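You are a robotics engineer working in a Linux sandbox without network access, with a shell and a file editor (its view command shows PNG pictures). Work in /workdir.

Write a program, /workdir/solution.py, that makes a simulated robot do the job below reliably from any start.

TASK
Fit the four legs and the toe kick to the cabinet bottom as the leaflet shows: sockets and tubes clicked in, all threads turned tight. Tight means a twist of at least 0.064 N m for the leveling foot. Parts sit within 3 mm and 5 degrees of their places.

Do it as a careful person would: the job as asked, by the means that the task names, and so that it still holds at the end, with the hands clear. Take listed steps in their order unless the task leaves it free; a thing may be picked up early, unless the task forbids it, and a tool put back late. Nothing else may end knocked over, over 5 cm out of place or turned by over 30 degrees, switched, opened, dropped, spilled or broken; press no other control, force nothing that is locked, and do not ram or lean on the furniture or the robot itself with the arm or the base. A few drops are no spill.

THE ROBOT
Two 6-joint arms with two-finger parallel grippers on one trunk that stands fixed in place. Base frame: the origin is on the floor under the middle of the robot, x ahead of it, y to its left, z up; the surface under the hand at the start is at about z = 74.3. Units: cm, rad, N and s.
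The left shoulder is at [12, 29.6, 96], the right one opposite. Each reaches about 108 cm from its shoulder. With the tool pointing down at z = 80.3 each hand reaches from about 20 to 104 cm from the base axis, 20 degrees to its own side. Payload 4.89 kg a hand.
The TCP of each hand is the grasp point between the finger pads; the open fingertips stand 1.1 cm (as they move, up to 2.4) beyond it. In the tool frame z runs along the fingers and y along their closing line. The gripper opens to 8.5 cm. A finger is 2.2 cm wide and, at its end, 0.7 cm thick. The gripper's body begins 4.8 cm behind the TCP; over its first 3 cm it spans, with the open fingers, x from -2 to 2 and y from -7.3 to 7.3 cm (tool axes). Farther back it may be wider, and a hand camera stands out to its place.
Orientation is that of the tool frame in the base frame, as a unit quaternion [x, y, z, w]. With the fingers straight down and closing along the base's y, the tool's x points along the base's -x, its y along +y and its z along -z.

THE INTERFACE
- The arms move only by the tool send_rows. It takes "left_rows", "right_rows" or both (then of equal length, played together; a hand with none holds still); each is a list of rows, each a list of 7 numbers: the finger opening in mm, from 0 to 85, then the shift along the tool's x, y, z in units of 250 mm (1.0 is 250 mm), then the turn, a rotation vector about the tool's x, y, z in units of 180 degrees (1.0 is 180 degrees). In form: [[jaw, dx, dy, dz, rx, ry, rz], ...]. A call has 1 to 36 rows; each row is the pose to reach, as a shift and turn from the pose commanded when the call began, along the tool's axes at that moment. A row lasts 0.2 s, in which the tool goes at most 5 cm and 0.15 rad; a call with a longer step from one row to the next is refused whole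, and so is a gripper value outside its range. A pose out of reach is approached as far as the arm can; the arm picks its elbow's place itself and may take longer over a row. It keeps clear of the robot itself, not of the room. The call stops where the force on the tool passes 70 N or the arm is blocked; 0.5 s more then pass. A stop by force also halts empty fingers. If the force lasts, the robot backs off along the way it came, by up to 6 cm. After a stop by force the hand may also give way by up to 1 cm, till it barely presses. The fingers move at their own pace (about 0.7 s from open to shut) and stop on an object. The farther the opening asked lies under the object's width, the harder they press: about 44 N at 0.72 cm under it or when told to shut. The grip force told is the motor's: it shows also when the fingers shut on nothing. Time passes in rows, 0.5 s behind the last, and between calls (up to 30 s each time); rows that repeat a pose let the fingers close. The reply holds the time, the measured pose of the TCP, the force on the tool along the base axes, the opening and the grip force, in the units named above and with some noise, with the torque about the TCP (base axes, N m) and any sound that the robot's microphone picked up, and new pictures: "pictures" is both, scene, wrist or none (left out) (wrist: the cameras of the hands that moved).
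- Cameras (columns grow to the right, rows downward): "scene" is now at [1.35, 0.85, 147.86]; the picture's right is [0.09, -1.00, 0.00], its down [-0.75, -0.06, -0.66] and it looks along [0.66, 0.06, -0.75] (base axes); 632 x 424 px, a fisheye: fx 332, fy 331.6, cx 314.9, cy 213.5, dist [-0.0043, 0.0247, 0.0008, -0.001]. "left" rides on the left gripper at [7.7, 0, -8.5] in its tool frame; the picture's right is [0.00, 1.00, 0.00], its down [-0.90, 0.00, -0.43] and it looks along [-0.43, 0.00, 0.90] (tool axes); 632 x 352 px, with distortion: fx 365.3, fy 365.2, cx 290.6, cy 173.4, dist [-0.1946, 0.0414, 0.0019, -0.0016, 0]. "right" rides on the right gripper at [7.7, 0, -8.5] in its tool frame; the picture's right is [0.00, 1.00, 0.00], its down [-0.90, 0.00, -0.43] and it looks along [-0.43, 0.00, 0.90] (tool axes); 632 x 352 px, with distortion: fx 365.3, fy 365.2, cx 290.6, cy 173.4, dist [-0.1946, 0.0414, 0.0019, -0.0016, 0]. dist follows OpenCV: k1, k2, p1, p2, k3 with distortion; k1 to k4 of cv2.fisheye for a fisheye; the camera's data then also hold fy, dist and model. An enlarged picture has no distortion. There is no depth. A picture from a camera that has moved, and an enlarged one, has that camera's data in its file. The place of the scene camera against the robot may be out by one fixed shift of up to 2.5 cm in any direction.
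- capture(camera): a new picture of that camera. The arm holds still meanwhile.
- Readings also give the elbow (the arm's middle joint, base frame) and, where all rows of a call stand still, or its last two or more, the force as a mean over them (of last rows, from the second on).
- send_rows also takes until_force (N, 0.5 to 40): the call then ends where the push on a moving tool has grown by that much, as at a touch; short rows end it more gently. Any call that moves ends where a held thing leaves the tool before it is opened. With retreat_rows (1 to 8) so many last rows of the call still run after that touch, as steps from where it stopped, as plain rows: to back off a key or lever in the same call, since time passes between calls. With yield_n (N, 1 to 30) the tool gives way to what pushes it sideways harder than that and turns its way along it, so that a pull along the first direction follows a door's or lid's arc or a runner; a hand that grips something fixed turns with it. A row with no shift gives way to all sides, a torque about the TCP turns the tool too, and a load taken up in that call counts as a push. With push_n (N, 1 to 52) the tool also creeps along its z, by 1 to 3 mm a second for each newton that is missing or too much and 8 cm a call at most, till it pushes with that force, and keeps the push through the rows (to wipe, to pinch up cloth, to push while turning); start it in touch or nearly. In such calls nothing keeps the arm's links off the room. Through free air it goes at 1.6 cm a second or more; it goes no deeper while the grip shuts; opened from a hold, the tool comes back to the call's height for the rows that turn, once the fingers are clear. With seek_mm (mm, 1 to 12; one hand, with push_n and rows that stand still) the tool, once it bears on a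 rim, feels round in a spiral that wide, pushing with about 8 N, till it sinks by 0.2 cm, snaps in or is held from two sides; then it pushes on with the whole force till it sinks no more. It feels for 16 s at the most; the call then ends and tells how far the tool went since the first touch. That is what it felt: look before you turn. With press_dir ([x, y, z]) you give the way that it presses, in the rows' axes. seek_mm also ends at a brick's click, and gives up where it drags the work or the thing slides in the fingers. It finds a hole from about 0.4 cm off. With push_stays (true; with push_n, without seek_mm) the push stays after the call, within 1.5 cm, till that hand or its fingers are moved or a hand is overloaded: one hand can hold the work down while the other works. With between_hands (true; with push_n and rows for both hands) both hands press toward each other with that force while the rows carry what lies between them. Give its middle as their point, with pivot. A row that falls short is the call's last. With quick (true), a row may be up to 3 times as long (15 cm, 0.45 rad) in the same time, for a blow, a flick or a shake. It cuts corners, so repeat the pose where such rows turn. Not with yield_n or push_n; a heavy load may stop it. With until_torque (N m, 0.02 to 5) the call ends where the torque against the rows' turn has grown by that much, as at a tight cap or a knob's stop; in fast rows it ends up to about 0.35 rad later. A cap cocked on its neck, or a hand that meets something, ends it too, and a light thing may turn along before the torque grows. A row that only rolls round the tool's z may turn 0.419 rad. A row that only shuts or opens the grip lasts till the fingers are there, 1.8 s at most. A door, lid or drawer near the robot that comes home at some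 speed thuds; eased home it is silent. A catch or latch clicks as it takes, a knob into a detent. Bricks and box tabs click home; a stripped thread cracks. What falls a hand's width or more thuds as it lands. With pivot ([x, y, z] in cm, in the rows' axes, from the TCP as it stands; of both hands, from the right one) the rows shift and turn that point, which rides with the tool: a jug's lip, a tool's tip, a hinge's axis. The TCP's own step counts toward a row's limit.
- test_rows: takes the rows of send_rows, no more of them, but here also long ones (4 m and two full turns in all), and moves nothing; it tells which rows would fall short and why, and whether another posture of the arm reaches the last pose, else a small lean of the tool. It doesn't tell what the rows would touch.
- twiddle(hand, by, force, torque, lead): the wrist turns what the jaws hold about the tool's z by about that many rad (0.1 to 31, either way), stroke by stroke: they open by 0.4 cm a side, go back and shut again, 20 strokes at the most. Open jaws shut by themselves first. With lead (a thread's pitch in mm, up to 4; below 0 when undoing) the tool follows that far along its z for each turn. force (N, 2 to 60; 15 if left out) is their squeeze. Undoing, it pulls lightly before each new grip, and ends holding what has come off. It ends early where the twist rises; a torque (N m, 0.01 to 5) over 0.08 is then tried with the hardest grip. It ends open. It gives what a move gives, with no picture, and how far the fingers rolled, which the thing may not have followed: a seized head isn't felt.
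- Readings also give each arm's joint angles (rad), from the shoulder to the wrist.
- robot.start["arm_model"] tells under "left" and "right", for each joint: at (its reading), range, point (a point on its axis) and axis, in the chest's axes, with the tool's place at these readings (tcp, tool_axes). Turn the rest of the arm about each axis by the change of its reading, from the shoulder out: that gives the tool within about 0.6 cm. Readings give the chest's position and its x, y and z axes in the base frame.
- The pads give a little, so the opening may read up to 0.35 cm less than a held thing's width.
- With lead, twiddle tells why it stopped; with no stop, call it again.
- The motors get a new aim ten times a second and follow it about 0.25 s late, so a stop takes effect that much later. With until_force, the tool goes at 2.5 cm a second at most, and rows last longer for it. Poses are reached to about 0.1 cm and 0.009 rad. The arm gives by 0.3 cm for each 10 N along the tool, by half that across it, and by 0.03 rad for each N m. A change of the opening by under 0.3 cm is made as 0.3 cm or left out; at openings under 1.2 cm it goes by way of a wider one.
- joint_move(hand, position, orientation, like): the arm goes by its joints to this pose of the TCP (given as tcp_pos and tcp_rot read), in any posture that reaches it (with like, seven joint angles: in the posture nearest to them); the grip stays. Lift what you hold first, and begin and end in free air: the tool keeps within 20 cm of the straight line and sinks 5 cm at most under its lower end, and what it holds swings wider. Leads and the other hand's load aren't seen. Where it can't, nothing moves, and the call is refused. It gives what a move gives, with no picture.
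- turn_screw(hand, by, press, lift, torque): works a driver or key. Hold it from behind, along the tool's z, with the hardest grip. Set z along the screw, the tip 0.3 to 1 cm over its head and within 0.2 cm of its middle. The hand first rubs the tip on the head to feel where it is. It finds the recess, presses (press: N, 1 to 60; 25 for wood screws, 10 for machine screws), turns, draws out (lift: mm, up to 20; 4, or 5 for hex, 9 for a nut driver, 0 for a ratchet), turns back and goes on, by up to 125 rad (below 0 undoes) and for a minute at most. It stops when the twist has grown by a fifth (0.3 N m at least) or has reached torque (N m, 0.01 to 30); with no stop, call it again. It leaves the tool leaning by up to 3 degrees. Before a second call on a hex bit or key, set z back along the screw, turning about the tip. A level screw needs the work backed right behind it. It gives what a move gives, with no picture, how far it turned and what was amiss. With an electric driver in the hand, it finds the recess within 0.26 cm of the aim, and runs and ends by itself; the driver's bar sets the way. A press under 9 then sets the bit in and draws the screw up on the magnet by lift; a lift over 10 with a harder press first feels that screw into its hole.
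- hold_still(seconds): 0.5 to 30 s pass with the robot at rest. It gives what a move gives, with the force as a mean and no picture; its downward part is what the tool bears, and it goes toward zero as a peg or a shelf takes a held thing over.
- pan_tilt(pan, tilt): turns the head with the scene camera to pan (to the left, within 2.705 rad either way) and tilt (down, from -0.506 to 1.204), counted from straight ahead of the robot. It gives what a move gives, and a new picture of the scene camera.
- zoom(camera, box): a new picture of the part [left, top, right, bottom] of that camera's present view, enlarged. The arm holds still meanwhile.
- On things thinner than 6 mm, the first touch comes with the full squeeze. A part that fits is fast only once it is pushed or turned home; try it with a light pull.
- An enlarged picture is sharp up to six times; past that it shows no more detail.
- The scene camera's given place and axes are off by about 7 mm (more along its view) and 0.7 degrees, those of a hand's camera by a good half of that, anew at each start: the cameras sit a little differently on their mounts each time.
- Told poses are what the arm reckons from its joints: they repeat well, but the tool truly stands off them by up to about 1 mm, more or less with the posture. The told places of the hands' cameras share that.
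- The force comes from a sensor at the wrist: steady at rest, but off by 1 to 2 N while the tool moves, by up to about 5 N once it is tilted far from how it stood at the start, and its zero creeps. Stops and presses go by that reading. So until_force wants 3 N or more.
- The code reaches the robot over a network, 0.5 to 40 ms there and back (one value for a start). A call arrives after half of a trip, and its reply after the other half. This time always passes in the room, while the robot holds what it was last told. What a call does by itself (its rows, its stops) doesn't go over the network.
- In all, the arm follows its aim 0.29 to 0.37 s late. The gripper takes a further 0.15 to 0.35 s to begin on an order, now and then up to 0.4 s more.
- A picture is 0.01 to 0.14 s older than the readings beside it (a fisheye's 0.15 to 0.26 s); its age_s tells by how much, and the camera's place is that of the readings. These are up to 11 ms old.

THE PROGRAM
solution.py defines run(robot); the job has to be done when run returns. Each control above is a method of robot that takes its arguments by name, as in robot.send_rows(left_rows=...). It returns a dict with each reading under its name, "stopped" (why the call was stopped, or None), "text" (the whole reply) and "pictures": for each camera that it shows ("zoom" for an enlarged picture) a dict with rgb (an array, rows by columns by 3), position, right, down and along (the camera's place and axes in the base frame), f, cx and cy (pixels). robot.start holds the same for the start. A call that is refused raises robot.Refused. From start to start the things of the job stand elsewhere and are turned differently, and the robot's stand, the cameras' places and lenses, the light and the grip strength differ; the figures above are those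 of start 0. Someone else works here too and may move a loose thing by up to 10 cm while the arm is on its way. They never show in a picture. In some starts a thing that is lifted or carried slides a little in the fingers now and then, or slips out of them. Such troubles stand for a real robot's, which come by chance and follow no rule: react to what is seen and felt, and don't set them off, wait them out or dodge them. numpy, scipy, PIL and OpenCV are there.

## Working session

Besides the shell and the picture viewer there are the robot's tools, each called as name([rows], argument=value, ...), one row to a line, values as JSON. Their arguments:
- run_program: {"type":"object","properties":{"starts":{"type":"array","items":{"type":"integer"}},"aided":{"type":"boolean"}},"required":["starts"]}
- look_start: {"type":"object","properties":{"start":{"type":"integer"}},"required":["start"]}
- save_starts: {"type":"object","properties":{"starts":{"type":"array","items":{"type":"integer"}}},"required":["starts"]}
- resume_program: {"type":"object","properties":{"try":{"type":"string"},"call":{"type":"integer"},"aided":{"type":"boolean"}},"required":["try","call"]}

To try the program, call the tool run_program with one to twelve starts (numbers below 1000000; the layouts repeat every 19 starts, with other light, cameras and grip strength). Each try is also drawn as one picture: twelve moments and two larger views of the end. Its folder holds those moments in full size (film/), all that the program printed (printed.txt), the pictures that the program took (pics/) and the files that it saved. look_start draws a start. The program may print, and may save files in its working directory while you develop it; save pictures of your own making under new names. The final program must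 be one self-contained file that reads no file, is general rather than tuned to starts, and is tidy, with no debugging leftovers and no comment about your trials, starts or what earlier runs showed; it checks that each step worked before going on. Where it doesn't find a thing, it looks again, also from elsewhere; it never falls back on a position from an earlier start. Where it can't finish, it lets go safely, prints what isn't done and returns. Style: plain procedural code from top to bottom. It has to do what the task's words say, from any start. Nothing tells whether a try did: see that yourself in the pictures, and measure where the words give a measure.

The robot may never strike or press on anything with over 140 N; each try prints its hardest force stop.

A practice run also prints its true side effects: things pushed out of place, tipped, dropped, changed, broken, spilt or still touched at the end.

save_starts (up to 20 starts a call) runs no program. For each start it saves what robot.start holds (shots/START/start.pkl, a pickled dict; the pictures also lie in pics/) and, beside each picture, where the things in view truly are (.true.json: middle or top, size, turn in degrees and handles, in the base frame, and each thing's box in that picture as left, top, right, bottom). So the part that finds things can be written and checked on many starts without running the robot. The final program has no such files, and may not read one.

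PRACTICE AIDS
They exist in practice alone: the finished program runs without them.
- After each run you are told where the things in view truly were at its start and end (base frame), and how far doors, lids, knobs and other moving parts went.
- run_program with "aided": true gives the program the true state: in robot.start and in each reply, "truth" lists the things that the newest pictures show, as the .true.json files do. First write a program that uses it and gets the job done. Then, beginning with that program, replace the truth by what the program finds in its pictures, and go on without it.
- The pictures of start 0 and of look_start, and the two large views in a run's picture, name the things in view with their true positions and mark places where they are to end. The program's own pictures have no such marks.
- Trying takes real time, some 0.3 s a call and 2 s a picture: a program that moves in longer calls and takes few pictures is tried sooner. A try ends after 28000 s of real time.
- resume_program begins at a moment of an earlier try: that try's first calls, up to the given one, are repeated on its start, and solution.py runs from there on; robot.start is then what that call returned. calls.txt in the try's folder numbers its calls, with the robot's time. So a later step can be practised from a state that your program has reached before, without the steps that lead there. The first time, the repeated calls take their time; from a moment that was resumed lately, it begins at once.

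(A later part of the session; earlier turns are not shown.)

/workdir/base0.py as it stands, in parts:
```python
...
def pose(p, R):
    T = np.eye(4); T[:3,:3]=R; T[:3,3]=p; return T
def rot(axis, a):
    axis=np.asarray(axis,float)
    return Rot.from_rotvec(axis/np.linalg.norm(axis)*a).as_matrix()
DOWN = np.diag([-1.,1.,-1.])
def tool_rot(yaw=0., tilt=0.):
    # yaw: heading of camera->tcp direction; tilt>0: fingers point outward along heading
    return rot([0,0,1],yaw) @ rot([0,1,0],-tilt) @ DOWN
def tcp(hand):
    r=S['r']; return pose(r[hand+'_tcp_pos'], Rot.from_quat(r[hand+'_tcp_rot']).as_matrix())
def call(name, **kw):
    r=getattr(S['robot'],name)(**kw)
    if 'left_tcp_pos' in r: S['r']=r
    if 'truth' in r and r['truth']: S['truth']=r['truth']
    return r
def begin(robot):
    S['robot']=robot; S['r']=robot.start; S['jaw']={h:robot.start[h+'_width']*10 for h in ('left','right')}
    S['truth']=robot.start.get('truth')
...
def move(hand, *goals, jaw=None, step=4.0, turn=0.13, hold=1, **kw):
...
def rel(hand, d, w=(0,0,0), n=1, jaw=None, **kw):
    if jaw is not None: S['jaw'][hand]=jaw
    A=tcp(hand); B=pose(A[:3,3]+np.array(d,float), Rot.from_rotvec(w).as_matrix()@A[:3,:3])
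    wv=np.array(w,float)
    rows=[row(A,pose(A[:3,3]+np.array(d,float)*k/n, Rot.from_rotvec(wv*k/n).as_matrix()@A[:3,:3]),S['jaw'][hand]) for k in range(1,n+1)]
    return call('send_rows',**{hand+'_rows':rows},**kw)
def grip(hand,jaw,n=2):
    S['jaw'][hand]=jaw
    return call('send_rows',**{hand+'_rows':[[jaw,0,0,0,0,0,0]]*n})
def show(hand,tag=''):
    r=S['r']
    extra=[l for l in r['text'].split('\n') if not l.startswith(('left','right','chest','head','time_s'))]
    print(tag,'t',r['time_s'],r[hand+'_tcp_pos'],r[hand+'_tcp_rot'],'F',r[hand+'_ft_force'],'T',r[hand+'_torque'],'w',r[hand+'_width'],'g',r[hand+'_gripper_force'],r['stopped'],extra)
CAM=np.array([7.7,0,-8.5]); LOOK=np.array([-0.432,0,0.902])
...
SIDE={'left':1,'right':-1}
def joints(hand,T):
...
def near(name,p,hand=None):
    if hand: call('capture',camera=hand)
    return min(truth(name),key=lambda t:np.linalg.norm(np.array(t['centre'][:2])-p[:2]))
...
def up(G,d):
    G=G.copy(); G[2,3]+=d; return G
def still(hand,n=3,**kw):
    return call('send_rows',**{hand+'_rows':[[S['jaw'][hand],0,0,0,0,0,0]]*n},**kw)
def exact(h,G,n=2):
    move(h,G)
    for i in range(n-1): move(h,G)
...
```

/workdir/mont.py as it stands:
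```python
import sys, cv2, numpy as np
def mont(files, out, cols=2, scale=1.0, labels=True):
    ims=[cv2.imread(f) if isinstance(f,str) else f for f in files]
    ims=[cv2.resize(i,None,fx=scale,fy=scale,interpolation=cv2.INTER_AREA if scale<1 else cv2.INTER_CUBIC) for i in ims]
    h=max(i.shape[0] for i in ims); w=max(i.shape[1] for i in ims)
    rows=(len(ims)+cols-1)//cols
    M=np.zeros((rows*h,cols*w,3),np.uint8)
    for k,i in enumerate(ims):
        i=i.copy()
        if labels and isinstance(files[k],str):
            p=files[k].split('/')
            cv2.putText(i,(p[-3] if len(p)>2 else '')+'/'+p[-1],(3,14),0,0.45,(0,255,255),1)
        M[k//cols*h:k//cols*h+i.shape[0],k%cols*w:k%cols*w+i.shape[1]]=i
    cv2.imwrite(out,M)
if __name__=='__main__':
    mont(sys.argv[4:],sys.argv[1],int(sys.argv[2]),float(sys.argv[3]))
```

run_program(starts=[2], aided=true)

```text
start 2: the program ran to its end; ended at 163 s after 106 calls; force stops 0; side effects: none; picture: runs/005_start2/film.png
truly, at the start (base frame, cm): toe kick clip middle [42.3, -31.0, 75.2], turned -142.0 degrees; toe kick clip middle [63.4, -44.8, 75.2], turned 142.0 degrees; toe kick board middle [71.4, -26.5, 79.5], turned -90.0 degrees; leg socket middle [47.9, 28.3, 75.8], turned 9.0 degrees; leg tube middle [45.4, 38.7, 75.7], turned -96.0 degrees; leveling foot middle [45.7, -44.3, 75.7], turned -25.0 degrees; leg socket middle [60.9, 27.9, 75.8], turned 164.0 degrees; leg tube middle [78.8, 34.5, 75.7], turned 0.0 degrees; leveling foot middle [43.0, -20.2, 75.7], turned -98.0 degrees; leg socket middle [69.7, 34.8, 75.8], turned -99.0 degrees; leg tube middle [79.7, 45.3, 75.7], turned 131.0 degrees; leveling foot middle [80.7, -22.1, 75.7], turned 32.0 degrees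; leg socket middle [53.9, 51.4, 75.8], turned -172.0 degrees; leg tube middle [68.8, 47.8, 75.7], turned -171.0 degrees; leveling foot middle [65.7, -26.0, 75.7], turned -165.0 degrees; cabinet bottom panel middle [61.5, 6.0, 75.2], turned -90.0 degrees
truly, at the end (base frame, cm): toe kick clip middle [42.3, -31.0, 75.2], turned -142.0 degrees; toe kick clip middle [63.4, -44.8, 75.2], turned 142.0 degrees; toe kick board middle [71.4, -26.5, 79.5], turned -90.0 degrees; leg socket middle [56.3, -3.8, 77.0], turned 0.0 degrees; leg tube middle [45.4, 38.7, 75.7], turned -96.0 degrees; leveling foot middle [45.7, -44.3, 75.7], turned -25.0 degrees; leg socket middle [70.7, -3.8, 77.0], turned -180.0 degrees; leg tube middle [78.8, 34.5, 75.7], turned 0.0 degrees; leveling foot middle [43.0, -20.2, 75.7], turned -98.0 degrees; leg socket middle [70.7, 15.8, 77.0], turned -91.0 degrees; leg tube middle [79.7, 45.3, 75.7], turned 131.0 degrees; leveling foot middle [80.7, -22.1, 75.7], turned 32.0 degrees; leg socket middle [56.3, 15.8, 77.0], turned -180.0 degrees; leg tube middle [68.8, 47.8, 75.7], turned -171.0 degrees; leveling foot middle [65.7, -26.0, 75.7], turned -165.0 degrees; cabinet bottom panel middle [61.5, 6.0, 75.2], turned -90.0 degrees
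ne ['heard: snap']
push 50 t 126.1 [56.42, -3.83, 79.2] [0.001, 1.0, 0.0, 0.001] F [-11.8, 9.4, 49.3] T [0.18, 0.33, 0.01] w 3.74 g 50.2 None []
after t 127.3 [56.42, -3.83, 79.19] [0.001, 1.0, 0.0, 0.001] F [-11.6, 9.2, 49.2] T [0.2, 0.35, 0.01] w 3.74 g 50.1 None []
{'name': 'leg socket', 'centre': [56.3, -3.8, 77.0], 'size': [5.4, 5.4, 3.5], 'yaw': 0.0, 'tilt': 0, 'foot_top_z': [75.2, 78.7]}
{'name': 'leg socket', 'centre': [53.9, 51.4, 75.8], 'size': [5.4, 5.4, 3.5], 'yaw': -172.0, 'tilt': 0, 'foot_top_z': [74.0, 77.5]}
(array([ 0.017,  0.023, -0.05 ]), array([-0.0017, -0.0041, -0.0046]))
gripped t 140.5 [53.88, 51.41, 78.15] [-0.072, 0.997, 0.0, 0.002] F [-0.2, 0.0, 0.6] T [-0.01, -0.02, 0.01] w 3.74 g 50.6 None []
lifted t 141.8 [54.0, 51.45, 86.09] [-0.068, 0.998, -0.001, -0.003] F [0.0, -0.2, -0.4] T [0.04, -0.01, -0.01] w 3.74 g 50.7 None []
{'name': 'leg socket', 'centre': [56.3, 15.7, 86.1], 'size': [5.4, 5.4, 3.5], 'yaw': -180.0, 'tilt': 0, 'foot_top_z': [84.3, 87.8]} [56.32 15.67 88.49]
above t 147.1 [56.32, 15.77, 80.61] [-0.003, 1.0, 0.0, -0.002] F [-0.3, 0.0, -0.3] T [-0.01, -0.05, 0.0] w 3.74 g 50.4 None []
touch t 149.6 [56.39, 15.76, 79.48] [-0.003, 1.0, 0.0, -0.002] F [0.2, -0.2, 0.9] T [0.01, 0.0, 0.0] w 3.74 g 51.1 stopped in row 10 (left hand): the force on the tool changed by as much as was asked; the commanded pose now lies on the row's line, as far along as the tool got ["stopped in row 10 (left hand): the force on the tool changed by as much as was asked; the commanded pose now lies on the row's line, as far along as the tool got"]
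push 10 t 151.3 [56.4, 15.75, 79.46] [-0.002, 1.0, 0.0, -0.001] F [-1.7, 0.6, 9.4] T [-0.01, 0.01, -0.01] w 3.74 g 51.0 None []
push 20 t 153.0 [56.33, 15.77, 79.37] [-0.003, 1.0, 0.0, 0.0] F [-5.5, 2.1, 19.6] T [0.03, 0.03, 0.01] w 3.74 g 50.5 None ['heard: snap']
push 30 t 154.7 [56.34, 15.77, 79.37] [-0.003, 1.0, -0.001, -0.001] F [-7.7, 3.1, 29.4] T [-0.01, 0.16, 0.03] w 3.74 g 50.7 None []
push 40 t 156.4 [56.34, 15.77, 79.36] [-0.003, 1.0, 0.001, 0.0] F [-10.2, 3.9, 39.1] T [0.07, 0.2, 0.03] w 3.74 g 50.5 None []
push 50 t 158.1 [56.39, 15.77, 79.2] [-0.002, 1.0, 0.001, 0.001] F [-10.2, 5.5, 48.9] T [0.07, 0.24, -0.02] w 3.74 g 51.2 None []
after t 159.4 [56.39, 15.77, 79.2] [-0.002, 1.0, 0.001, 0.001] F [-10.2, 5.6, 48.6] T [0.07, 0.22, -0.02] w 3.74 g 50.9 None []
{'name': 'leg socket', 'centre': [56.3, 15.8, 77.0], 'size': [5.4, 5.4, 3.5], 'yaw': -180.0, 'tilt': 0, 'foot_top_z': [75.2, 78.7]}
```

```bash
cd /workdir; d=$(ls -d runs/* | tail -1); cat $d/printed.txt; python3 mont.py tmp/a.png 3 1 $(ls $d/pics/*.png | tail -9)
```

```text
(array([0.05, 0.04, 0.04]), array([ 0.   , -0.002,  0.   ]))
still (array([0.04, 0.04, 0.02]), array([ 0.   , -0.002,  0.   ]))
still (array([0.04, 0.04, 0.02]), array([ 0.   , -0.002,  0.   ]))
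again (array([ 0.  , -0.04, -0.01]), array([ 0.   , -0.002,  0.   ]))
again (array([-0.01, -0.03, -0.01]), array([0.002, 0.008, 0.   ]))
again (array([0.04, 0.04, 0.  ]), array([ 0.   , -0.002,  0.   ]))
touch closed t 16.9 [61.47, 6.05, 78.48] [0.0, 1.0, 0.0, 0.001] F [0.3, 0.1, 1.1] T [-0.02, 0.06, 0.01] w 0.0 g 40.8 stopped in row 17 (left hand): the force on the tool changed by as much as was asked; the commanded pose now lies on the row's line, as far along as the tool got ["stopped in row 17 (left hand): the force on the tool changed by as much as was asked; the commanded pose now lies on the row's line, as far along as the tool got"]
still t 18.2 [61.46, 6.05, 78.49] [0.0, 1.0, 0.0, 0.001] F [0.4, 0.2, 0.1] T [0.0, 0.06, 0.01] w 0.0 g 40.2 None []
touch 40 t 24.1 [61.46, 6.05, 78.34] [0.0, 1.0, 0.0, 0.001] F [-0.4, 0.3, 0.8] T [-0.06, -0.06, 0.02] w 3.99 g 0.0 stopped in row 11 (left hand): the force on the tool changed by as much as was asked; the commanded pose now lies on the row's line, as far along as the tool got ["stopped in row 11 (left hand): the force on the tool changed by as much as was asked; the commanded pose now lies on the row's line, as far along as the tool got"]
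touch 85 t 31.1 [61.49, 6.04, 77.17] [0.0, 1.0, 0.0, 0.001] F [0.0, 0.0, 0.9] T [0.03, -0.01, 0.0] w 8.5 g 0.0 stopped in row 15 (left hand): the force on the tool changed by as much as was asked; the commanded pose now lies on the row's line, as far along as the tool got ["stopped in row 15 (left hand): the force on the tool changed by as much as was asked; the commanded pose now lies on the row's line, as far along as the tool got"]
{'name': 'leg socket', 'centre': [60.9, 27.9, 75.8], 'size': [5.4, 5.4, 3.5], 'yaw': 164.0, 'tilt': 0, 'foot_top_z': [74.0, 77.5]}
(array([0.008, 0.029, 0.01 ]), array([ 0.0042,  0.0014, -0.0022]))
gripped t 40.7 [60.9, 27.93, 78.1] [0.14, 0.99, -0.002, -0.001] F [-0.2, 0.1, 0.2] T [-0.02, -0.04, -0.01] w 3.71 g 50.1 None []
lifted t 42.2 [60.88, 27.92, 86.14] [0.139, 0.99, -0.001, -0.002] F [0.1, 0.4, -1.0] T [-0.04, 0.02, 0.0] w 3.71 g 50.6 None []
{'name': 'leg socket', 'centre': [70.7, -3.8, 86.3], 'size': [5.4, 5.4, 3.5], 'yaw': -180.0, 'tilt': 0, 'foot_top_z': [84.5, 88.1]} [70.62 -3.85 88.64]
above t 47.5 [70.74, -3.81, 80.57] [-0.001, 1.0, -0.001, 0.001] F [0.0, 0.2, -0.3] T [-0.03, 0.0, -0.01] w 3.71 g 50.0 None []
touch t 49.4 [70.69, -3.83, 80.02] [-0.001, 1.0, -0.001, 0.001] F [-0.1, 0.1, -0.7] T [-0.02, -0.02, -0.01] w 3.74 g 49.8 stopped in row 6 (left hand): the force on the tool changed by as much as was asked; the commanded pose now lies on the row's line, as far along as the tool got ["stopped in row 6 (left hand): the force on the tool changed by as much as was asked; the commanded pose now lies on the row's line, as far along as the tool got"]
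push 10 t 51.0 [70.72, -3.82, 79.44] [-0.001, 1.0, -0.001, 0.003] F [-3.2, 1.2, 8.8] T [-0.01, -0.06, 0.04] w 3.74 g 49.9 None []
push 20 t 52.7 [70.72, -3.82, 79.42] [-0.001, 1.0, -0.003, 0.003] F [-4.1, 0.2, 18.7] T [-0.03, 0.05, 0.01] w 3.74 g 50.0 None []
push 30 t 54.4 [70.69, -3.81, 79.32] [-0.001, 1.0, -0.002, 0.003] F [-10.5, 4.0, 30.5] T [0.08, 0.16, 0.0] w 3.74 g 49.9 None ['heard: snap']
push 40 t 56.1 [70.7, -3.82, 79.28] [-0.001, 1.0, -0.001, 0.004] F [-10.2, 5.8, 38.2] T [0.15, 0.24, 0.01] w 3.74 g 50.1 None []
push 50 t 57.8 [70.71, -3.81, 79.21] [-0.001, 1.0, 0.0, 0.004] F [-13.5, 7.6, 50.0] T [0.24, 0.32, 0.0] w 3.74 g 50.1 None []
after t 59.1 [70.71, -3.81, 79.21] [-0.001, 1.0, 0.0, 0.004] F [-13.5, 7.4, 50.1] T [0.28, 0.34, 0.0] w 3.74 g 50.4 None []
{'name': 'leg socket', 'centre': [70.8, -3.8, 77.0], 'size': [5.4, 5.4, 3.5], 'yaw': -180.0, 'tilt': 0, 'foot_top_z': [75.2, 78.7]}
{'name': 'leg socket', 'centre': [69.7, 34.8, 75.8], 'size': [5.4, 5.4, 3.5], 'yaw': -99.0, 'tilt': 0, 'foot_top_z': [74.0, 77.5]}
(array([ 0.061, -0.06 , -0.01 ]), array([-0.0017,  0.0041, -0.0049]))
gripped t 71.1 [69.63, 34.75, 78.13] [0.076, 0.997, 0.001, -0.002] F [-0.2, 0.4, 0.7] T [-0.07, -0.01, -0.01] w 3.92 g 51.1 None []
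lifted t 72.4 [69.69, 34.86, 86.1] [0.08, 0.997, 0.002, 0.0] F [0.0, -0.3, -0.5] T [0.05, 0.0, -0.02] w 3.92 g 50.9 None []
{'name': 'leg socket', 'centre': [71.0, 15.8, 86.3], 'size': [5.4, 5.4, 3.5], 'yaw': -90.0, 'tilt': 0, 'foot_top_z': [84.6, 88.1]} [70.92 15.75 88.68]
above t 76.9 [70.88, 15.83, 80.65] [0.002, 1.0, -0.003, -0.002] F [0.0, 0.4, -0.4] T [-0.06, 0.01, -0.02] w 3.92 g 51.1 None []
touch t 78.6 [70.87, 15.83, 80.22] [0.002, 1.0, -0.002, -0.002] F [0.5, 0.1, 0.2] T [-0.04, 0.08, 0.0] w 3.92 g 51.1 stopped in row 6 (left hand): the force on the tool changed by as much as was asked; the commanded pose now lies on the row's line, as far along as the tool got ["stopped in row 6 (left hand): the force on the tool changed by as much as was asked; the commanded pose now lies on the row's line, as far along as the tool got"]
seek t 83.0 [70.66, 15.78, 79.43] [0.0, 1.0, 0.0, -0.002] F [0.0, 0.1, 1.2] T [0.05, 0.01, 0.0] w 3.92 g 50.6 stopped in row 3 (left hand): it sank and bears again, or is held from two sides; the commanded pose is now the measured one ['the left tool went since the first touch: [-0.22, -0.03, -0.78]', 'stopped in row 3 (left hand): it sank and bears again, or is held from two sides; the commanded pose is now the measured one']
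push 10 t 84.7 [70.68, 15.77, 79.42] [-0.001, 1.0, 0.0, -0.001] F [-3.0, 0.9, 11.1] T [0.07, 0.08, 0.04] w 3.92 g 50.4 None []
push 20 t 86.3 [70.68, 15.76, 79.41] [-0.001, 1.0, 0.0, -0.001] F [-5.5, 1.5, 19.7] T [0.1, 0.15, 0.08] w 3.92 g 51.0 None []
push 30 t 88.0 [70.7, 15.77, 79.18] [0.0, 1.0, 0.0, 0.001] F [-8.1, 2.7, 29.6] T [0.1, 0.17, 0.03] w 3.92 g 50.4 None ['heard: snap']
push 40 t 89.7 [70.7, 15.77, 79.18] [0.0, 1.0, 0.0, 0.001] F [-12.0, 3.8, 41.4] T [0.13, 0.28, 0.04] w 3.92 g 50.6 None []
push 50 t 91.4 [70.71, 15.77, 79.18] [0.0, 1.0, 0.0, 0.001] F [-14.3, 4.6, 50.1] T [0.11, 0.36, 0.04] w 3.92 g 50.7 None []
after t 92.7 [70.71, 15.77, 79.18] [0.0, 1.0, 0.0, 0.001] F [-14.3, 4.5, 50.0] T [0.14, 0.35, 0.04] w 3.92 g 50.4 None []
{'name': 'leg socket', 'centre': [70.7, 15.8, 77.0], 'size': [5.4, 5.4, 3.5], 'yaw': -91.0, 'tilt': 0, 'foot_top_z': [75.2, 78.7]}
{'name': 'leg socket', 'centre': [47.9, 28.3, 75.8], 'size': [5.4, 5.4, 3.5], 'yaw': 9.0, 'tilt': 0, 'foot_top_z': [74.0, 77.5]}
(array([-0.045, -0.037,  0.03 ]), array([-0.0003,  0.004 ,  0.0029]))
gripped t 104.9 [47.95, 28.27, 78.08] [-0.077, 0.997, 0.0, -0.002] F [-0.1, 0.1, 0.3] T [-0.02, -0.01, -0.01] w 3.74 g 49.5 None []
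lifted t 106.4 [47.8, 28.29, 86.03] [-0.077, 0.997, -0.001, 0.0] F [-0.3, -0.2, -0.8] T [0.01, -0.04, -0.04] w 3.74 g 49.9 None []
{'name': 'leg socket', 'centre': [56.5, -3.5, 86.3], 'size': [5.4, 5.4, 3.5], 'yaw': 0.0, 'tilt': 0, 'foot_top_z': [84.5, 88.0]} [56.61 -3.56 88.6 ]
above t 111.8 [56.5, -3.59, 80.62] [-0.002, 1.0, 0.0, 0.0] F [-0.2, 0.1, -0.4] T [-0.03, -0.02, 0.01] w 3.74 g 49.6 None []
touch t 113.5 [56.52, -3.6, 80.18] [-0.002, 1.0, 0.0, 0.0] F [0.1, 0.1, 0.6] T [-0.02, -0.01, 0.0] w 3.74 g 49.8 stopped in row 6 (left hand): the force on the tool changed by as much as was asked; the commanded pose now lies on the row's line, as far along as the tool got ["stopped in row 6 (left hand): the force on the tool changed by as much as was asked; the commanded pose now lies on the row's line, as far along as the tool got"]
seek t 117.6 [56.39, -3.79, 79.41] [0.002, 1.0, 0.001, -0.002] F [0.0, 0.1, 1.3] T [0.0, 0.01, 0.02] w 3.74 g 49.4 stopped in row 3 (left hand): it sank and bears again, or is held from two sides; the commanded pose is now the measured one ['the left tool went since the first touch: [-0.15, -0.21, -0.76]', 'stopped in row 3 (left hand): it sank and bears again, or is held from two sides; the commanded pose is now the measured one']
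push 10 t 119.3 [56.44, -3.84, 79.4] [0.002, 1.0, 0.0, -0.001] F [-0.9, 0.9, 9.2] T [0.03, 0.14, 0.01] w 3.74 g 50.3 None []
push 20 t 121.0 [56.44, -3.84, 79.39] [0.002, 1.0, 0.0, -0.001] F [-2.8, 1.1, 18.1] T [0.0, 0.2, 0.04] w 3.74 g 49.9 None []
push 30 t 122.7 [56.44, -3.85, 79.37] [0.001, 1.0, 0.001, -0.002] F [-6.5, 5.0, 29.6] T [0.14, 0.28, 0.07] w 3.74 g 50.2 None []
push 40 t 124.4 [56.41, -3.81, 79.27] [0.001, 1.0, 0.0, 0.001] F [-9.4, 7.7, 40.8] T [0.17, 0.28, 0.02] w 3.74 g 50.6 None ['heard: snap']
push 50 t 126.1 [56.42, -3.83, 79.2] [0.001, 1.0, 0.0, 0.001] F [-11.8, 9.4, 49.3] T [0.18, 0.33, 0.01] w 3.74 g 50.2 None []
after t 127.3 [56.42, -3.83, 79.19] [0.001, 1.0, 0.0, 0.001] F [-11.6, 9.2, 49.2] T [0.2, 0.35, 0.01] w 3.74 g 50.1 None []
{'name': 'leg socket', 'centre': [56.3, -3.8, 77.0], 'size': [5.4, 5.4, 3.5], 'yaw': 0.0, 'tilt': 0, 'foot_top_z': [75.2, 78.7]}
{'name': 'leg socket', 'centre': [53.9, 51.4, 75.8], 'size': [5.4, 5.4, 3.5], 'yaw': -172.0, 'tilt': 0, 'foot_top_z': [74.0, 77.5]}
(array([ 0.017,  0.023, -0.05 ]), array([-0.0017, -0.0041, -0.0046]))
gripped t 140.5 [53.88, 51.41, 78.15] [-0.072, 0.997, 0.0, 0.002] F [-0.2, 0.0, 0.6] T [-0.01, -0.02, 0.01] w 3.74 g 50.6 None []
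lifted t 141.8 [54.0, 51.45, 86.09] [-0.068, 0.998, -0.001, -0.003] F [0.0, -0.2, -0.4] T [0.04, -0.01, -0.01] w 3.74 g 50.7 None []
{'name': 'leg socket', 'centre': [56.3, 15.7, 86.1], 'size': [5.4, 5.4, 3.5], 'yaw': -180.0, 'tilt': 0, 'foot_top_z': [84.3, 87.8]} [56.32 15.67 88.49]
above t 147.1 [56.32, 15.77, 80.61] [-0.003, 1.0, 0.0, -0.002] F [-0.3, 0.0, -0.3] T [-0.01, -0.05, 0.0] w 3.74 g 50.4 None []
touch t 149.6 [56.39, 15.76, 79.48] [-0.003, 1.0, 0.0, -0.002] F [0.2, -0.2, 0.9] T [0.01, 0.0, 0.0] w 3.74 g 51.1 stopped in row 10 (left hand): the force on the tool changed by as much as was asked; the commanded pose now lies on the row's line, as far along as the tool got ["stopped in row 10 (left hand): the force on the tool changed by as much as was asked; the commanded pose now lies on the row's line, as far along as the tool got"]
push 10 t 151.3 [56.4, 15.75, 79.46] [-0.002, 1.0, 0.0, -0.001] F [-1.7, 0.6, 9.4] T [-0.01, 0.01, -0.01] w 3.74 g 51.0 None []
push 20 t 153.0 [56.33, 15.77, 79.37] [-0.003, 1.0, 0.0, 0.0] F [-5.5, 2.1, 19.6] T [0.03, 0.03, 0.01] w 3.74 g 50.5 None ['heard: snap']
push 30 t 154.7 [56.34, 15.77, 79.37] [-0.003, 1.0, -0.001, -0.001] F [-7.7, 3.1, 29.4] T [-0.01, 0.16, 0.03] w 3.74 g 50.7 None []
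push 40 t 156.4 [56.34, 15.77, 79.36] [-0.003, 1.0, 0.001, 0.0] F [-10.2, 3.9, 39.1] T [0.07, 0.2, 0.03] w 3.74 g 50.5 None []
push 50 t 158.1 [56.39, 15.77, 79.2] [-0.002, 1.0, 0.001, 0.001] F [-10.2, 5.5, 48.9] T [0.07, 0.24, -0.02] w 3.74 g 51.2 None []
after t 159.4 [56.39, 15.77, 79.2] [-0.002, 1.0, 0.001, 0.001] F [-10.2, 5.6, 48.6] T [0.07, 0.22, -0.02] w 3.74 g 50.9 None []
{'name': 'leg socket', 'centre': [56.3, 15.8, 77.0], 'size': [5.4, 5.4, 3.5], 'yaw': -180.0, 'tilt': 0, 'foot_top_z': [75.2, 78.7]}
```

View /workdir/tmp/a.png

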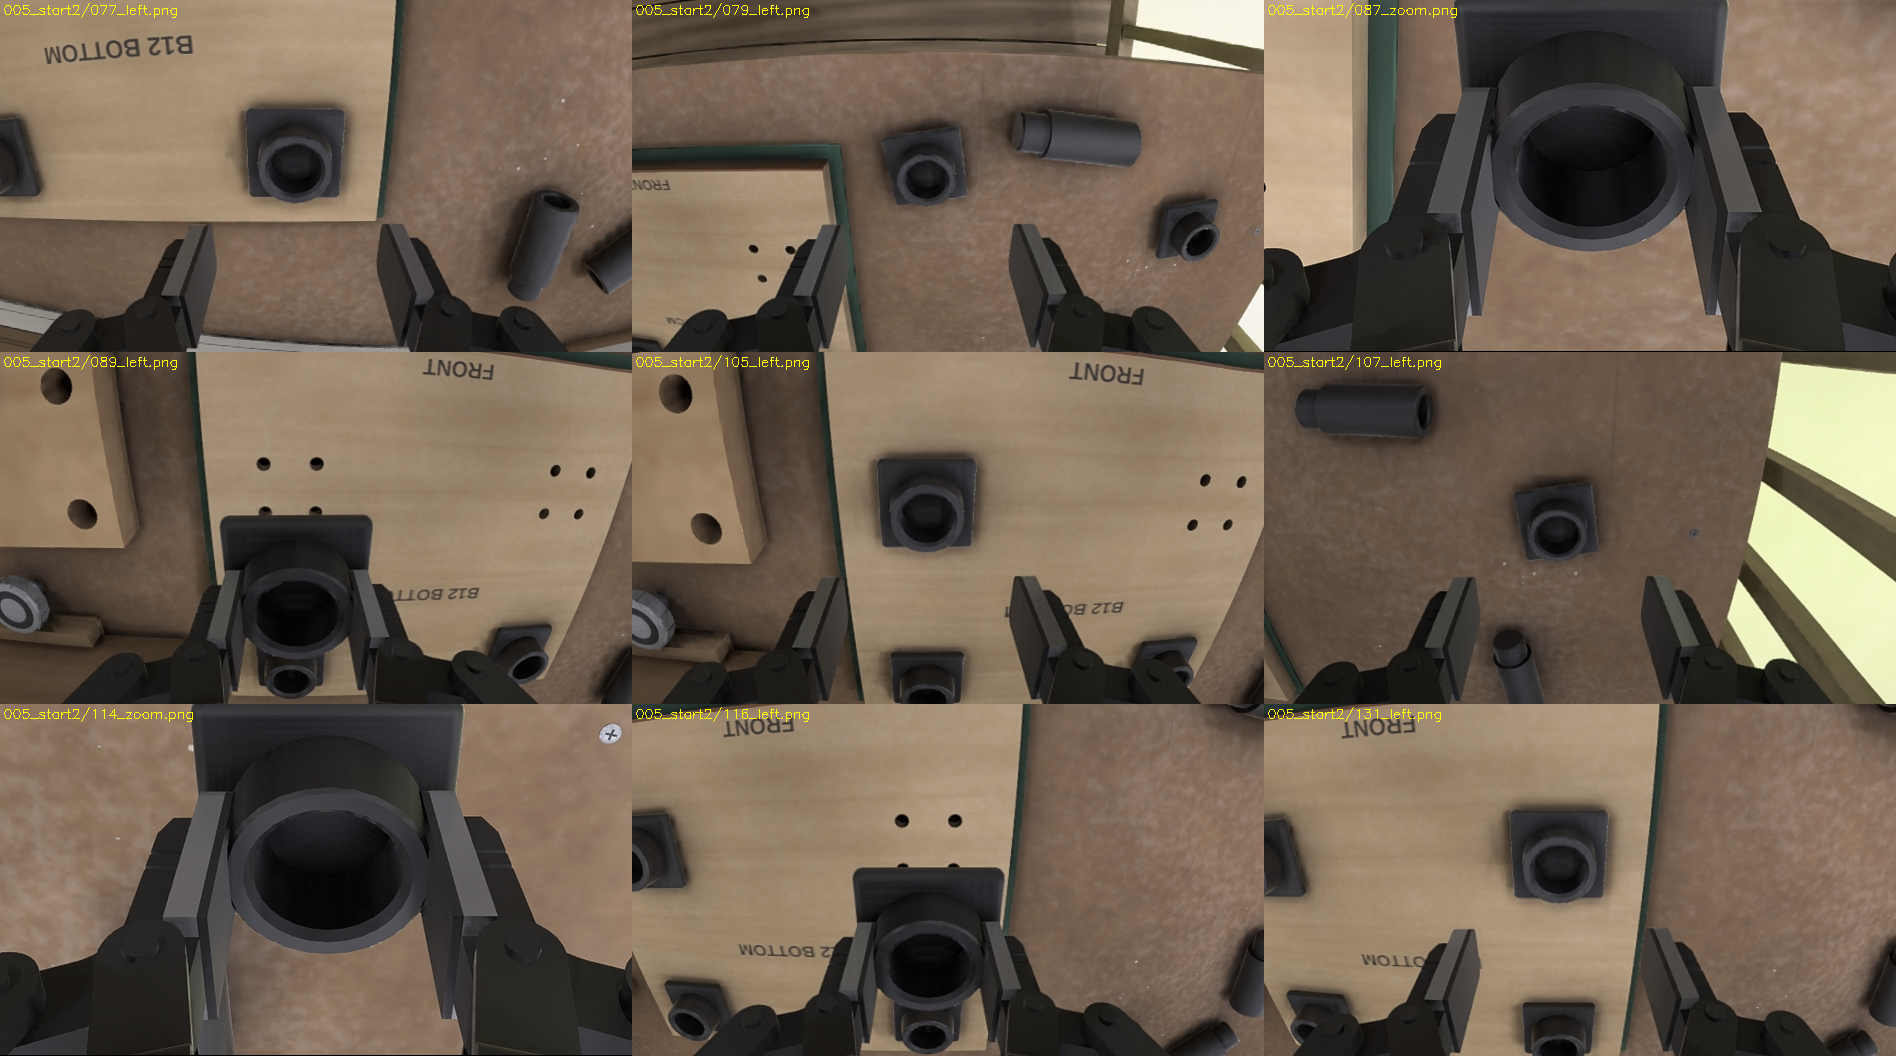

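```bash
cd /workdir; sed -i 's/^def tip(w): .*/def tip(w): return 1.07+0.95*(math.sqrt(5.715**2-(w\/2-0.49)**2)-4.304)/' base0.py; python3 - <<'EOF'
s=open('base0.py').read()
s=s.replace("""    print(tag,'t',r['time_s'],r[hand+'_tcp_pos'],r[hand+'_tcp_rot'],'F',r[hand+'_ft_force'],'T',r[hand+'_torque'],'w',r[hand+'_width'],'g',r[hand+'_gripper_force'],r['stopped'],extra)""",
"""    print(tag,r[hand+'_tcp_pos'],'F',r[hand+'_ft_force'],'T',r[hand+'_torque'],'w',r[hand+'_width'],[e[:110] for e in extra])""")
s+='''
def wrist(hand,q):
    s=SIDE[hand]; return np.array([-s*q[0],q[4]-q[1]-q[3],s*(q[5]-math.pi/2),s*q[6]])
def wrist_rot(w):
    return rot([0,0,1],w[0])@rot([0,1,0],-w[1])@rot([1,0,0],w[2])@rot([0,0,1],w[3])@DOWN
def travel(hand,G,**kw):
    A=tcp(hand); w0=wrist(hand,joints(hand,A)); w1=wrist(hand,joints(hand,G))
    n=max(1,math.ceil(max(np.abs(w1-w0).sum()/0.13,np.linalg.norm(G[:3,3]-A[:3,3])/4)))
    P=[pose(A[:3,3]+(G[:3,3]-A[:3,3])*k/n,wrist_rot(w0+(w1-w0)*k/n)) for k in range(1,n+1)]
    if any(joints(hand,p) is None for p in P): print('path unreachable')
    return move(hand,*P,step=4.5,turn=0.145,**kw)
def brief(t): return (t['name'],t['centre'],t['yaw'],t['tilt'],t['foot_top_z'])
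'''
open('base0.py','w').write(s)
EOF
cat > e4.py <<'EOF'
def run(robot):
    begin(robot)
    h='left'
    for p,goal,head,off,al in [([68.8,47.8],[70.7,-3.8],-0.6,[0,0],0.9),([45.4,38.7],[56.3,-3.8],-1.3,[0.15,0.15],0.9),([79.7,45.3],[70.7,15.8],-0.3,[0.1,0],0.9),([78.8,34.5],[56.3,15.8],-1.0,[0,0],0.9)]:
        travel(h,up(tcp(h),96-tcp(h)[2,3]))
        travel(h,pose([p[0]-3,p[1],96],tool_rot()),jaw=60)
        t=near('leg tube',p,h); print(brief(t))
        d=math.radians(t['yaw']); s=np.array([math.cos(d),math.sin(d),0])
        R=tool_rot(d+math.pi,-(math.pi/2-al))
        c=np.array(t['centre'])-s*1.5   # grip point on the axis
        G=pose(c-R[:,2]*1.15,R); print('q',joints(h,G))
        if joints(h,G) is None or abs(joints(h,G)[6])>3.0: print('skip'); continue
        H=np.linalg.inv(G)@np.r_[np.array(t['centre'])+s*4.3,1]
        travel(h,up(G,15)); move(h,up(G,4)); move(h,G,step=1,until_force=8); show(h,'down'); grip(h,0); show(h,'gripped')
        move(h,up(G,15)); call('capture',camera=h); print(brief(near('leg tube',p)),tcp(h)[:3,3])
        R=tool_rot(head,al)
        G=pose(np.array([goal[0]+off[0],goal[1]+off[1],79.2])-R@H[:3],R); print('q',joints(h,G))
        travel(h,up(G,12)); move(h,up(G,2));  call('capture',camera=h); print(brief(near('leg tube',goal)))
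        call('zoom',camera='scene',box=[330,130,520,320])
        exact(h,G); show(h,'above')
        dn=[float(v) for v in R.T@[0,0,-1]]
        rel(h,[0,0,-3],n=15,until_force=5); show(h,'touch')
        if off[0]>0:
            still(h,3,push_n=10,seek_mm=4,press_dir=dn); show(h,'seek')
        for f in (10,20,30,40,50):
            r=still(h,5,push_n=f,press_dir=dn); show(h,f'push {f}')
            if 'heard' in r['text']: break
        rel(h,[0,0,0.3]); show(h,'eased')
        grip(h,60); rel(h,-R[:,2]*6,n=3); rel(h,[0,0,3]); print(brief(near('leg tube',goal,h)))
EOF
cat base0.py e4.py > solution.py
```

```text
(no output)
```

resume_program(try="005_start2", call=106, aided=true)

```text
start 2: the program ran to its end; ended at 305 s after 79 calls; force stops 0; side effects: none; picture: runs/006_start2/film.png
truly, at the start (base frame, cm): toe kick clip middle [42.3, -31.0, 75.2], turned -142.0 degrees; toe kick clip middle [63.4, -44.8, 75.2], turned 142.0 degrees; toe kick board middle [71.4, -26.5, 79.5], turned -90.0 degrees; leg socket middle [47.9, 28.3, 75.8], turned 9.0 degrees; leg tube middle [45.4, 38.7, 75.7], turned -96.0 degrees; leveling foot middle [45.7, -44.3, 75.7], turned -25.0 degrees; leg socket middle [60.9, 27.9, 75.8], turned 164.0 degrees; leg tube middle [78.8, 34.5, 75.7], turned 0.0 degrees; leveling foot middle [43.0, -20.2, 75.7], turned -98.0 degrees; leg socket middle [69.7, 34.8, 75.8], turned -99.0 degrees; leg tube middle [79.7, 45.3, 75.7], turned 131.0 degrees; leveling foot middle [80.7, -22.1, 75.7], turned 32.0 degrees; leg socket middle [53.9, 51.4, 75.8], turned -172.0 degrees; leg tube middle [68.8, 47.8, 75.7], turned -171.0 degrees; leveling foot middle [65.7, -26.0, 75.7], turned -165.0 degrees;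 cabinet bottom panel middle [61.5, 6.0, 75.2], turned -90.0 degrees
truly, at the end (base frame, cm): toe kick clip middle [42.3, -31.0, 75.2], turned -142.0 degrees; toe kick clip middle [63.4, -44.8, 75.2], turned 142.0 degrees; toe kick board middle [71.4, -26.5, 79.5], turned -90.0 degrees; leg socket middle [56.3, -3.8, 77.0], turned 0.0 degrees; leg tube middle [56.3, -3.8, 81.2], turned 105.0 degrees; leveling foot middle [45.7, -44.3, 75.7], turned -25.0 degrees; leg socket middle [70.7, -3.7, 77.0], turned -180.0 degrees; leg tube middle [78.8, 34.5, 75.7], turned 0.0 degrees; leveling foot middle [43.0, -20.2, 75.7], turned -98.0 degrees; leg socket middle [70.7, 15.9, 77.0], turned -90.0 degrees; leg tube middle [70.7, 15.9, 81.2], turned 162.0 degrees; leveling foot middle [80.7, -22.1, 75.7], turned 32.0 degrees; leg socket middle [56.3, 15.8, 77.0], turned -180.0 degrees; leg tube middle [70.7, -3.7, 81.2], turned 144.0 degrees; leveling foot middle [65.7, -26.0, 75.7], turned -165.0 degrees; cabinet leg carton middle [100.0, 49.0, 79.5], turned -83.0 degrees
1  3.2604856   0.83575202
 -0.80006926]
('leg tube', [56.5, -3.7, 85.5], 106.0, 0, [81.2, 89.8])
above [56.23, -2.8, 85.72] F [-1.4, 0.7, 0.1] T [-0.02, -0.13, 0.06] w 3.39 []
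touch [56.13, -2.86, 85.01] F [-1.5, 0.7, 0.6] T [-0.02, -0.09, 0.04] w 3.39 ['stopped in row 7 (left hand): the force on the tool changed by as much as was asked; the commanded pose now li']
seek [56.1, -2.88, 83.59] F [-1.3, 0.9, 1.9] T [0.01, -0.09, 0.05] w 3.39 ['the left tool went since the first touch: [-0.05, -0.04, -1.41]', 'stopped in row 3 (left hand): it sank and bears again, or is held from two sides; the commanded pose is now th']
push 10 [56.1, -2.86, 83.58] F [-1.5, 0.8, 8.4] T [-0.05, -0.07, 0.03] w 3.39 []
push 20 [56.08, -2.84, 83.54] F [-2.1, 1.2, 20.2] T [-0.14, -0.06, 0.02] w 3.39 []
push 30 [56.08, -2.92, 83.43] F [-5.1, -0.1, 30.3] T [-0.04, 0.14, 0.02] w 3.39 ['heard: snap']
eased [56.08, -2.92, 83.43] F [-4.4, 0.5, 23.1] T [-0.13, 0.09, -0.04] w 3.39 []
('leg tube', [56.4, -3.8, 81.2], 105.0, 0, [76.9, 85.5])
('leg tube', [79.7, 45.3, 75.7], 131.0, 90, [74.0, 77.4])
q [-0.04334933  1.1473043   0.          0.77446972  1.46279847  2.0787235
 -0.77743707]
down [81.12, 43.6, 76.54] F [1.3, 0.7, -1.3] T [-0.02, 0.21, 0.16] w 6.05 []
gripped [81.13, 43.62, 76.54] F [1.6, 0.8, -1.4] T [-0.02, 0.25, 0.17] w 3.39 []
('leg tube', [79.7, 45.2, 90.8], -115.0, 90, [89.1, 92.6]) [81.11 43.53 91.66]
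q [ 0.1469952   0.68019277  0.          2.05981822  3.63428154  1.4511252
 -0.09556651]
('leg tube', [70.8, 15.8, 85.5], 163.0, 0, [81.2, 89.8])
above [69.97, 16.03, 85.73] F [-4.0, -0.5, 1.8] T [0.1, -0.14, 0.12] w 3.39 []
touch [69.97, 16.04, 84.9] F [-4.0, -0.3, 2.0] T [0.1, -0.13, 0.09] w 3.39 ['stopped in row 6 (left hand): the force on the tool changed by as much as was asked; the commanded pose now li']
seek [69.85, 16.1, 83.52] F [0.1, 0.2, 7.9] T [0.1, -0.48, 0.13] w 3.39 ['the left tool went since the first touch: [-0.1, 0.07, -0.03]']
push 10 [69.83, 16.09, 83.52] F [0.9, 1.2, 10.3] T [0.11, -0.53, 0.11] w 3.39 []
push 20 [69.82, 16.09, 83.5] F [-1.9, 0.6, 19.4] T [0.09, -0.42, 0.13] w 3.39 []
push 30 [69.81, 16.11, 83.39] F [-1.3, 1.5, 28.5] T [0.07, -0.38, 0.14] w 3.39 ['heard: snap']
eased [69.82, 16.11, 83.4] F [-1.1, 0.4, 22.0] T [0.07, -0.47, 0.18] w 3.39 []
('leg tube', [70.7, 15.9, 81.2], 162.0, 0, [76.9, 85.5])
('leg tube', [78.8, 34.5, 75.7], 0.0, 90, [74.0, 77.4])
q [-0.10720603  0.81138293  0.          1.91681455  3.39619213  1.50423443
  3.05749093]
skip
```

```bash
cd /workdir; d=$(ls -d runs/* | tail -1); head -32 $d/printed.txt; python3 mont.py tmp/a.png 4 0.75 $(ls $d/pics/*.png | tail -16)
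```

```text
('leg tube', [68.8, 47.8, 75.7], -171.0, 90, [74.0, 77.4])
q [-0.27371888  1.00838443  0.          1.00856615  1.34947142  1.6431994
 -0.09152683]
down [70.94, 48.19, 76.64] F [2.4, 1.1, -1.7] T [-0.16, 0.42, 0.06] w 6.05 []
gripped [70.95, 48.19, 76.64] F [2.5, 1.2, -1.6] T [-0.16, 0.45, 0.06] w 3.39 []
('leg tube', [68.8, 47.7, 90.6], 108.0, 90, [88.8, 92.4]) [70.94 48.05 91.55]
q [ 0.39385739  0.79158614  0.          1.77403484  3.4551764   1.40976546
 -0.12926201]
('leg tube', [70.8, -3.8, 85.4], 144.0, 0, [81.1, 89.7])
above [69.92, -3.36, 85.67] F [-3.5, 0.2, 1.3] T [0.09, -0.21, 0.13] w 3.39 []
touch [69.93, -3.33, 84.92] F [-3.6, -0.1, 1.0] T [0.1, -0.22, 0.16] w 3.39 ['stopped in row 7 (left hand): the force on the tool changed by as much as was asked; the commanded pose now li']
push 10 [69.94, -3.31, 84.05] F [-3.5, 0.2, 1.6] T [0.12, -0.13, 0.13] w 3.39 []
push 20 [69.91, -3.28, 83.55] F [-5.3, 1.3, 18.5] T [0.11, -0.16, 0.15] w 3.39 []
push 30 [69.93, -3.29, 83.44] F [-6.7, 2.2, 28.2] T [0.11, -0.08, 0.2] w 3.39 ['heard: snap']
eased [69.94, -3.3, 83.44] F [-5.8, 3.4, 23.6] T [0.09, -0.12, 0.16] w 3.39 []
('leg tube', [70.7, -3.8, 81.2], 143.0, 0, [76.9, 85.5])
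('leg tube', [45.4, 38.7, 75.7], -96.0, 90, [74.0, 77.4])
q [-0.63789253  0.37294046  0.          2.31837864  2.19881347  1.09511648
  0.70646371]
down [45.65, 40.9, 76.59] F [-0.2, 0.4, -0.3] T [-0.08, -0.03, -0.01] w 6.05 []
gripped [45.66, 40.9, 76.6] F [0.4, 0.4, 0.0] T [-0.09, 0.01, -0.04] w 3.39 []
('leg tube', [45.4, 38.7, 90.7], -54.0, 90, [89.0, 92.4]) [45.65 40.82 91.61]
q [ 0.27229024  0.6254496   0.          2.05779961  3.2604856   0.83575202
 -0.80006926]
('leg tube', [56.5, -3.7, 85.5], 106.0, 0, [81.2, 89.8])
above [56.23, -2.8, 85.72] F [-1.4, 0.7, 0.1] T [-0.02, -0.13, 0.06] w 3.39 []
touch [56.13, -2.86, 85.01] F [-1.5, 0.7, 0.6] T [-0.02, -0.09, 0.04] w 3.39 ['stopped in row 7 (left hand): the force on the tool changed by as much as was asked; the commanded pose now li']
seek [56.1, -2.88, 83.59] F [-1.3, 0.9, 1.9] T [0.01, -0.09, 0.05] w 3.39 ['the left tool went since the first touch: [-0.05, -0.04, -1.41]', 'stopped in row 3 (left hand): it sank and bears again, or is held from two sides; the commanded pose is now th']
push 10 [56.1, -2.86, 83.58] F [-1.5, 0.8, 8.4] T [-0.05, -0.07, 0.03] w 3.39 []
push 20 [56.08, -2.84, 83.54] F [-2.1, 1.2, 20.2] T [-0.14, -0.06, 0.02] w 3.39 []
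push 30 [56.08, -2.92, 83.43] F [-5.1, -0.1, 30.3] T [-0.04, 0.14, 0.02] w 3.39 ['heard: snap']
eased [56.08, -2.92, 83.43] F [-4.4, 0.5, 23.1] T [-0.13, 0.09, -0.04] w 3.39 []
```

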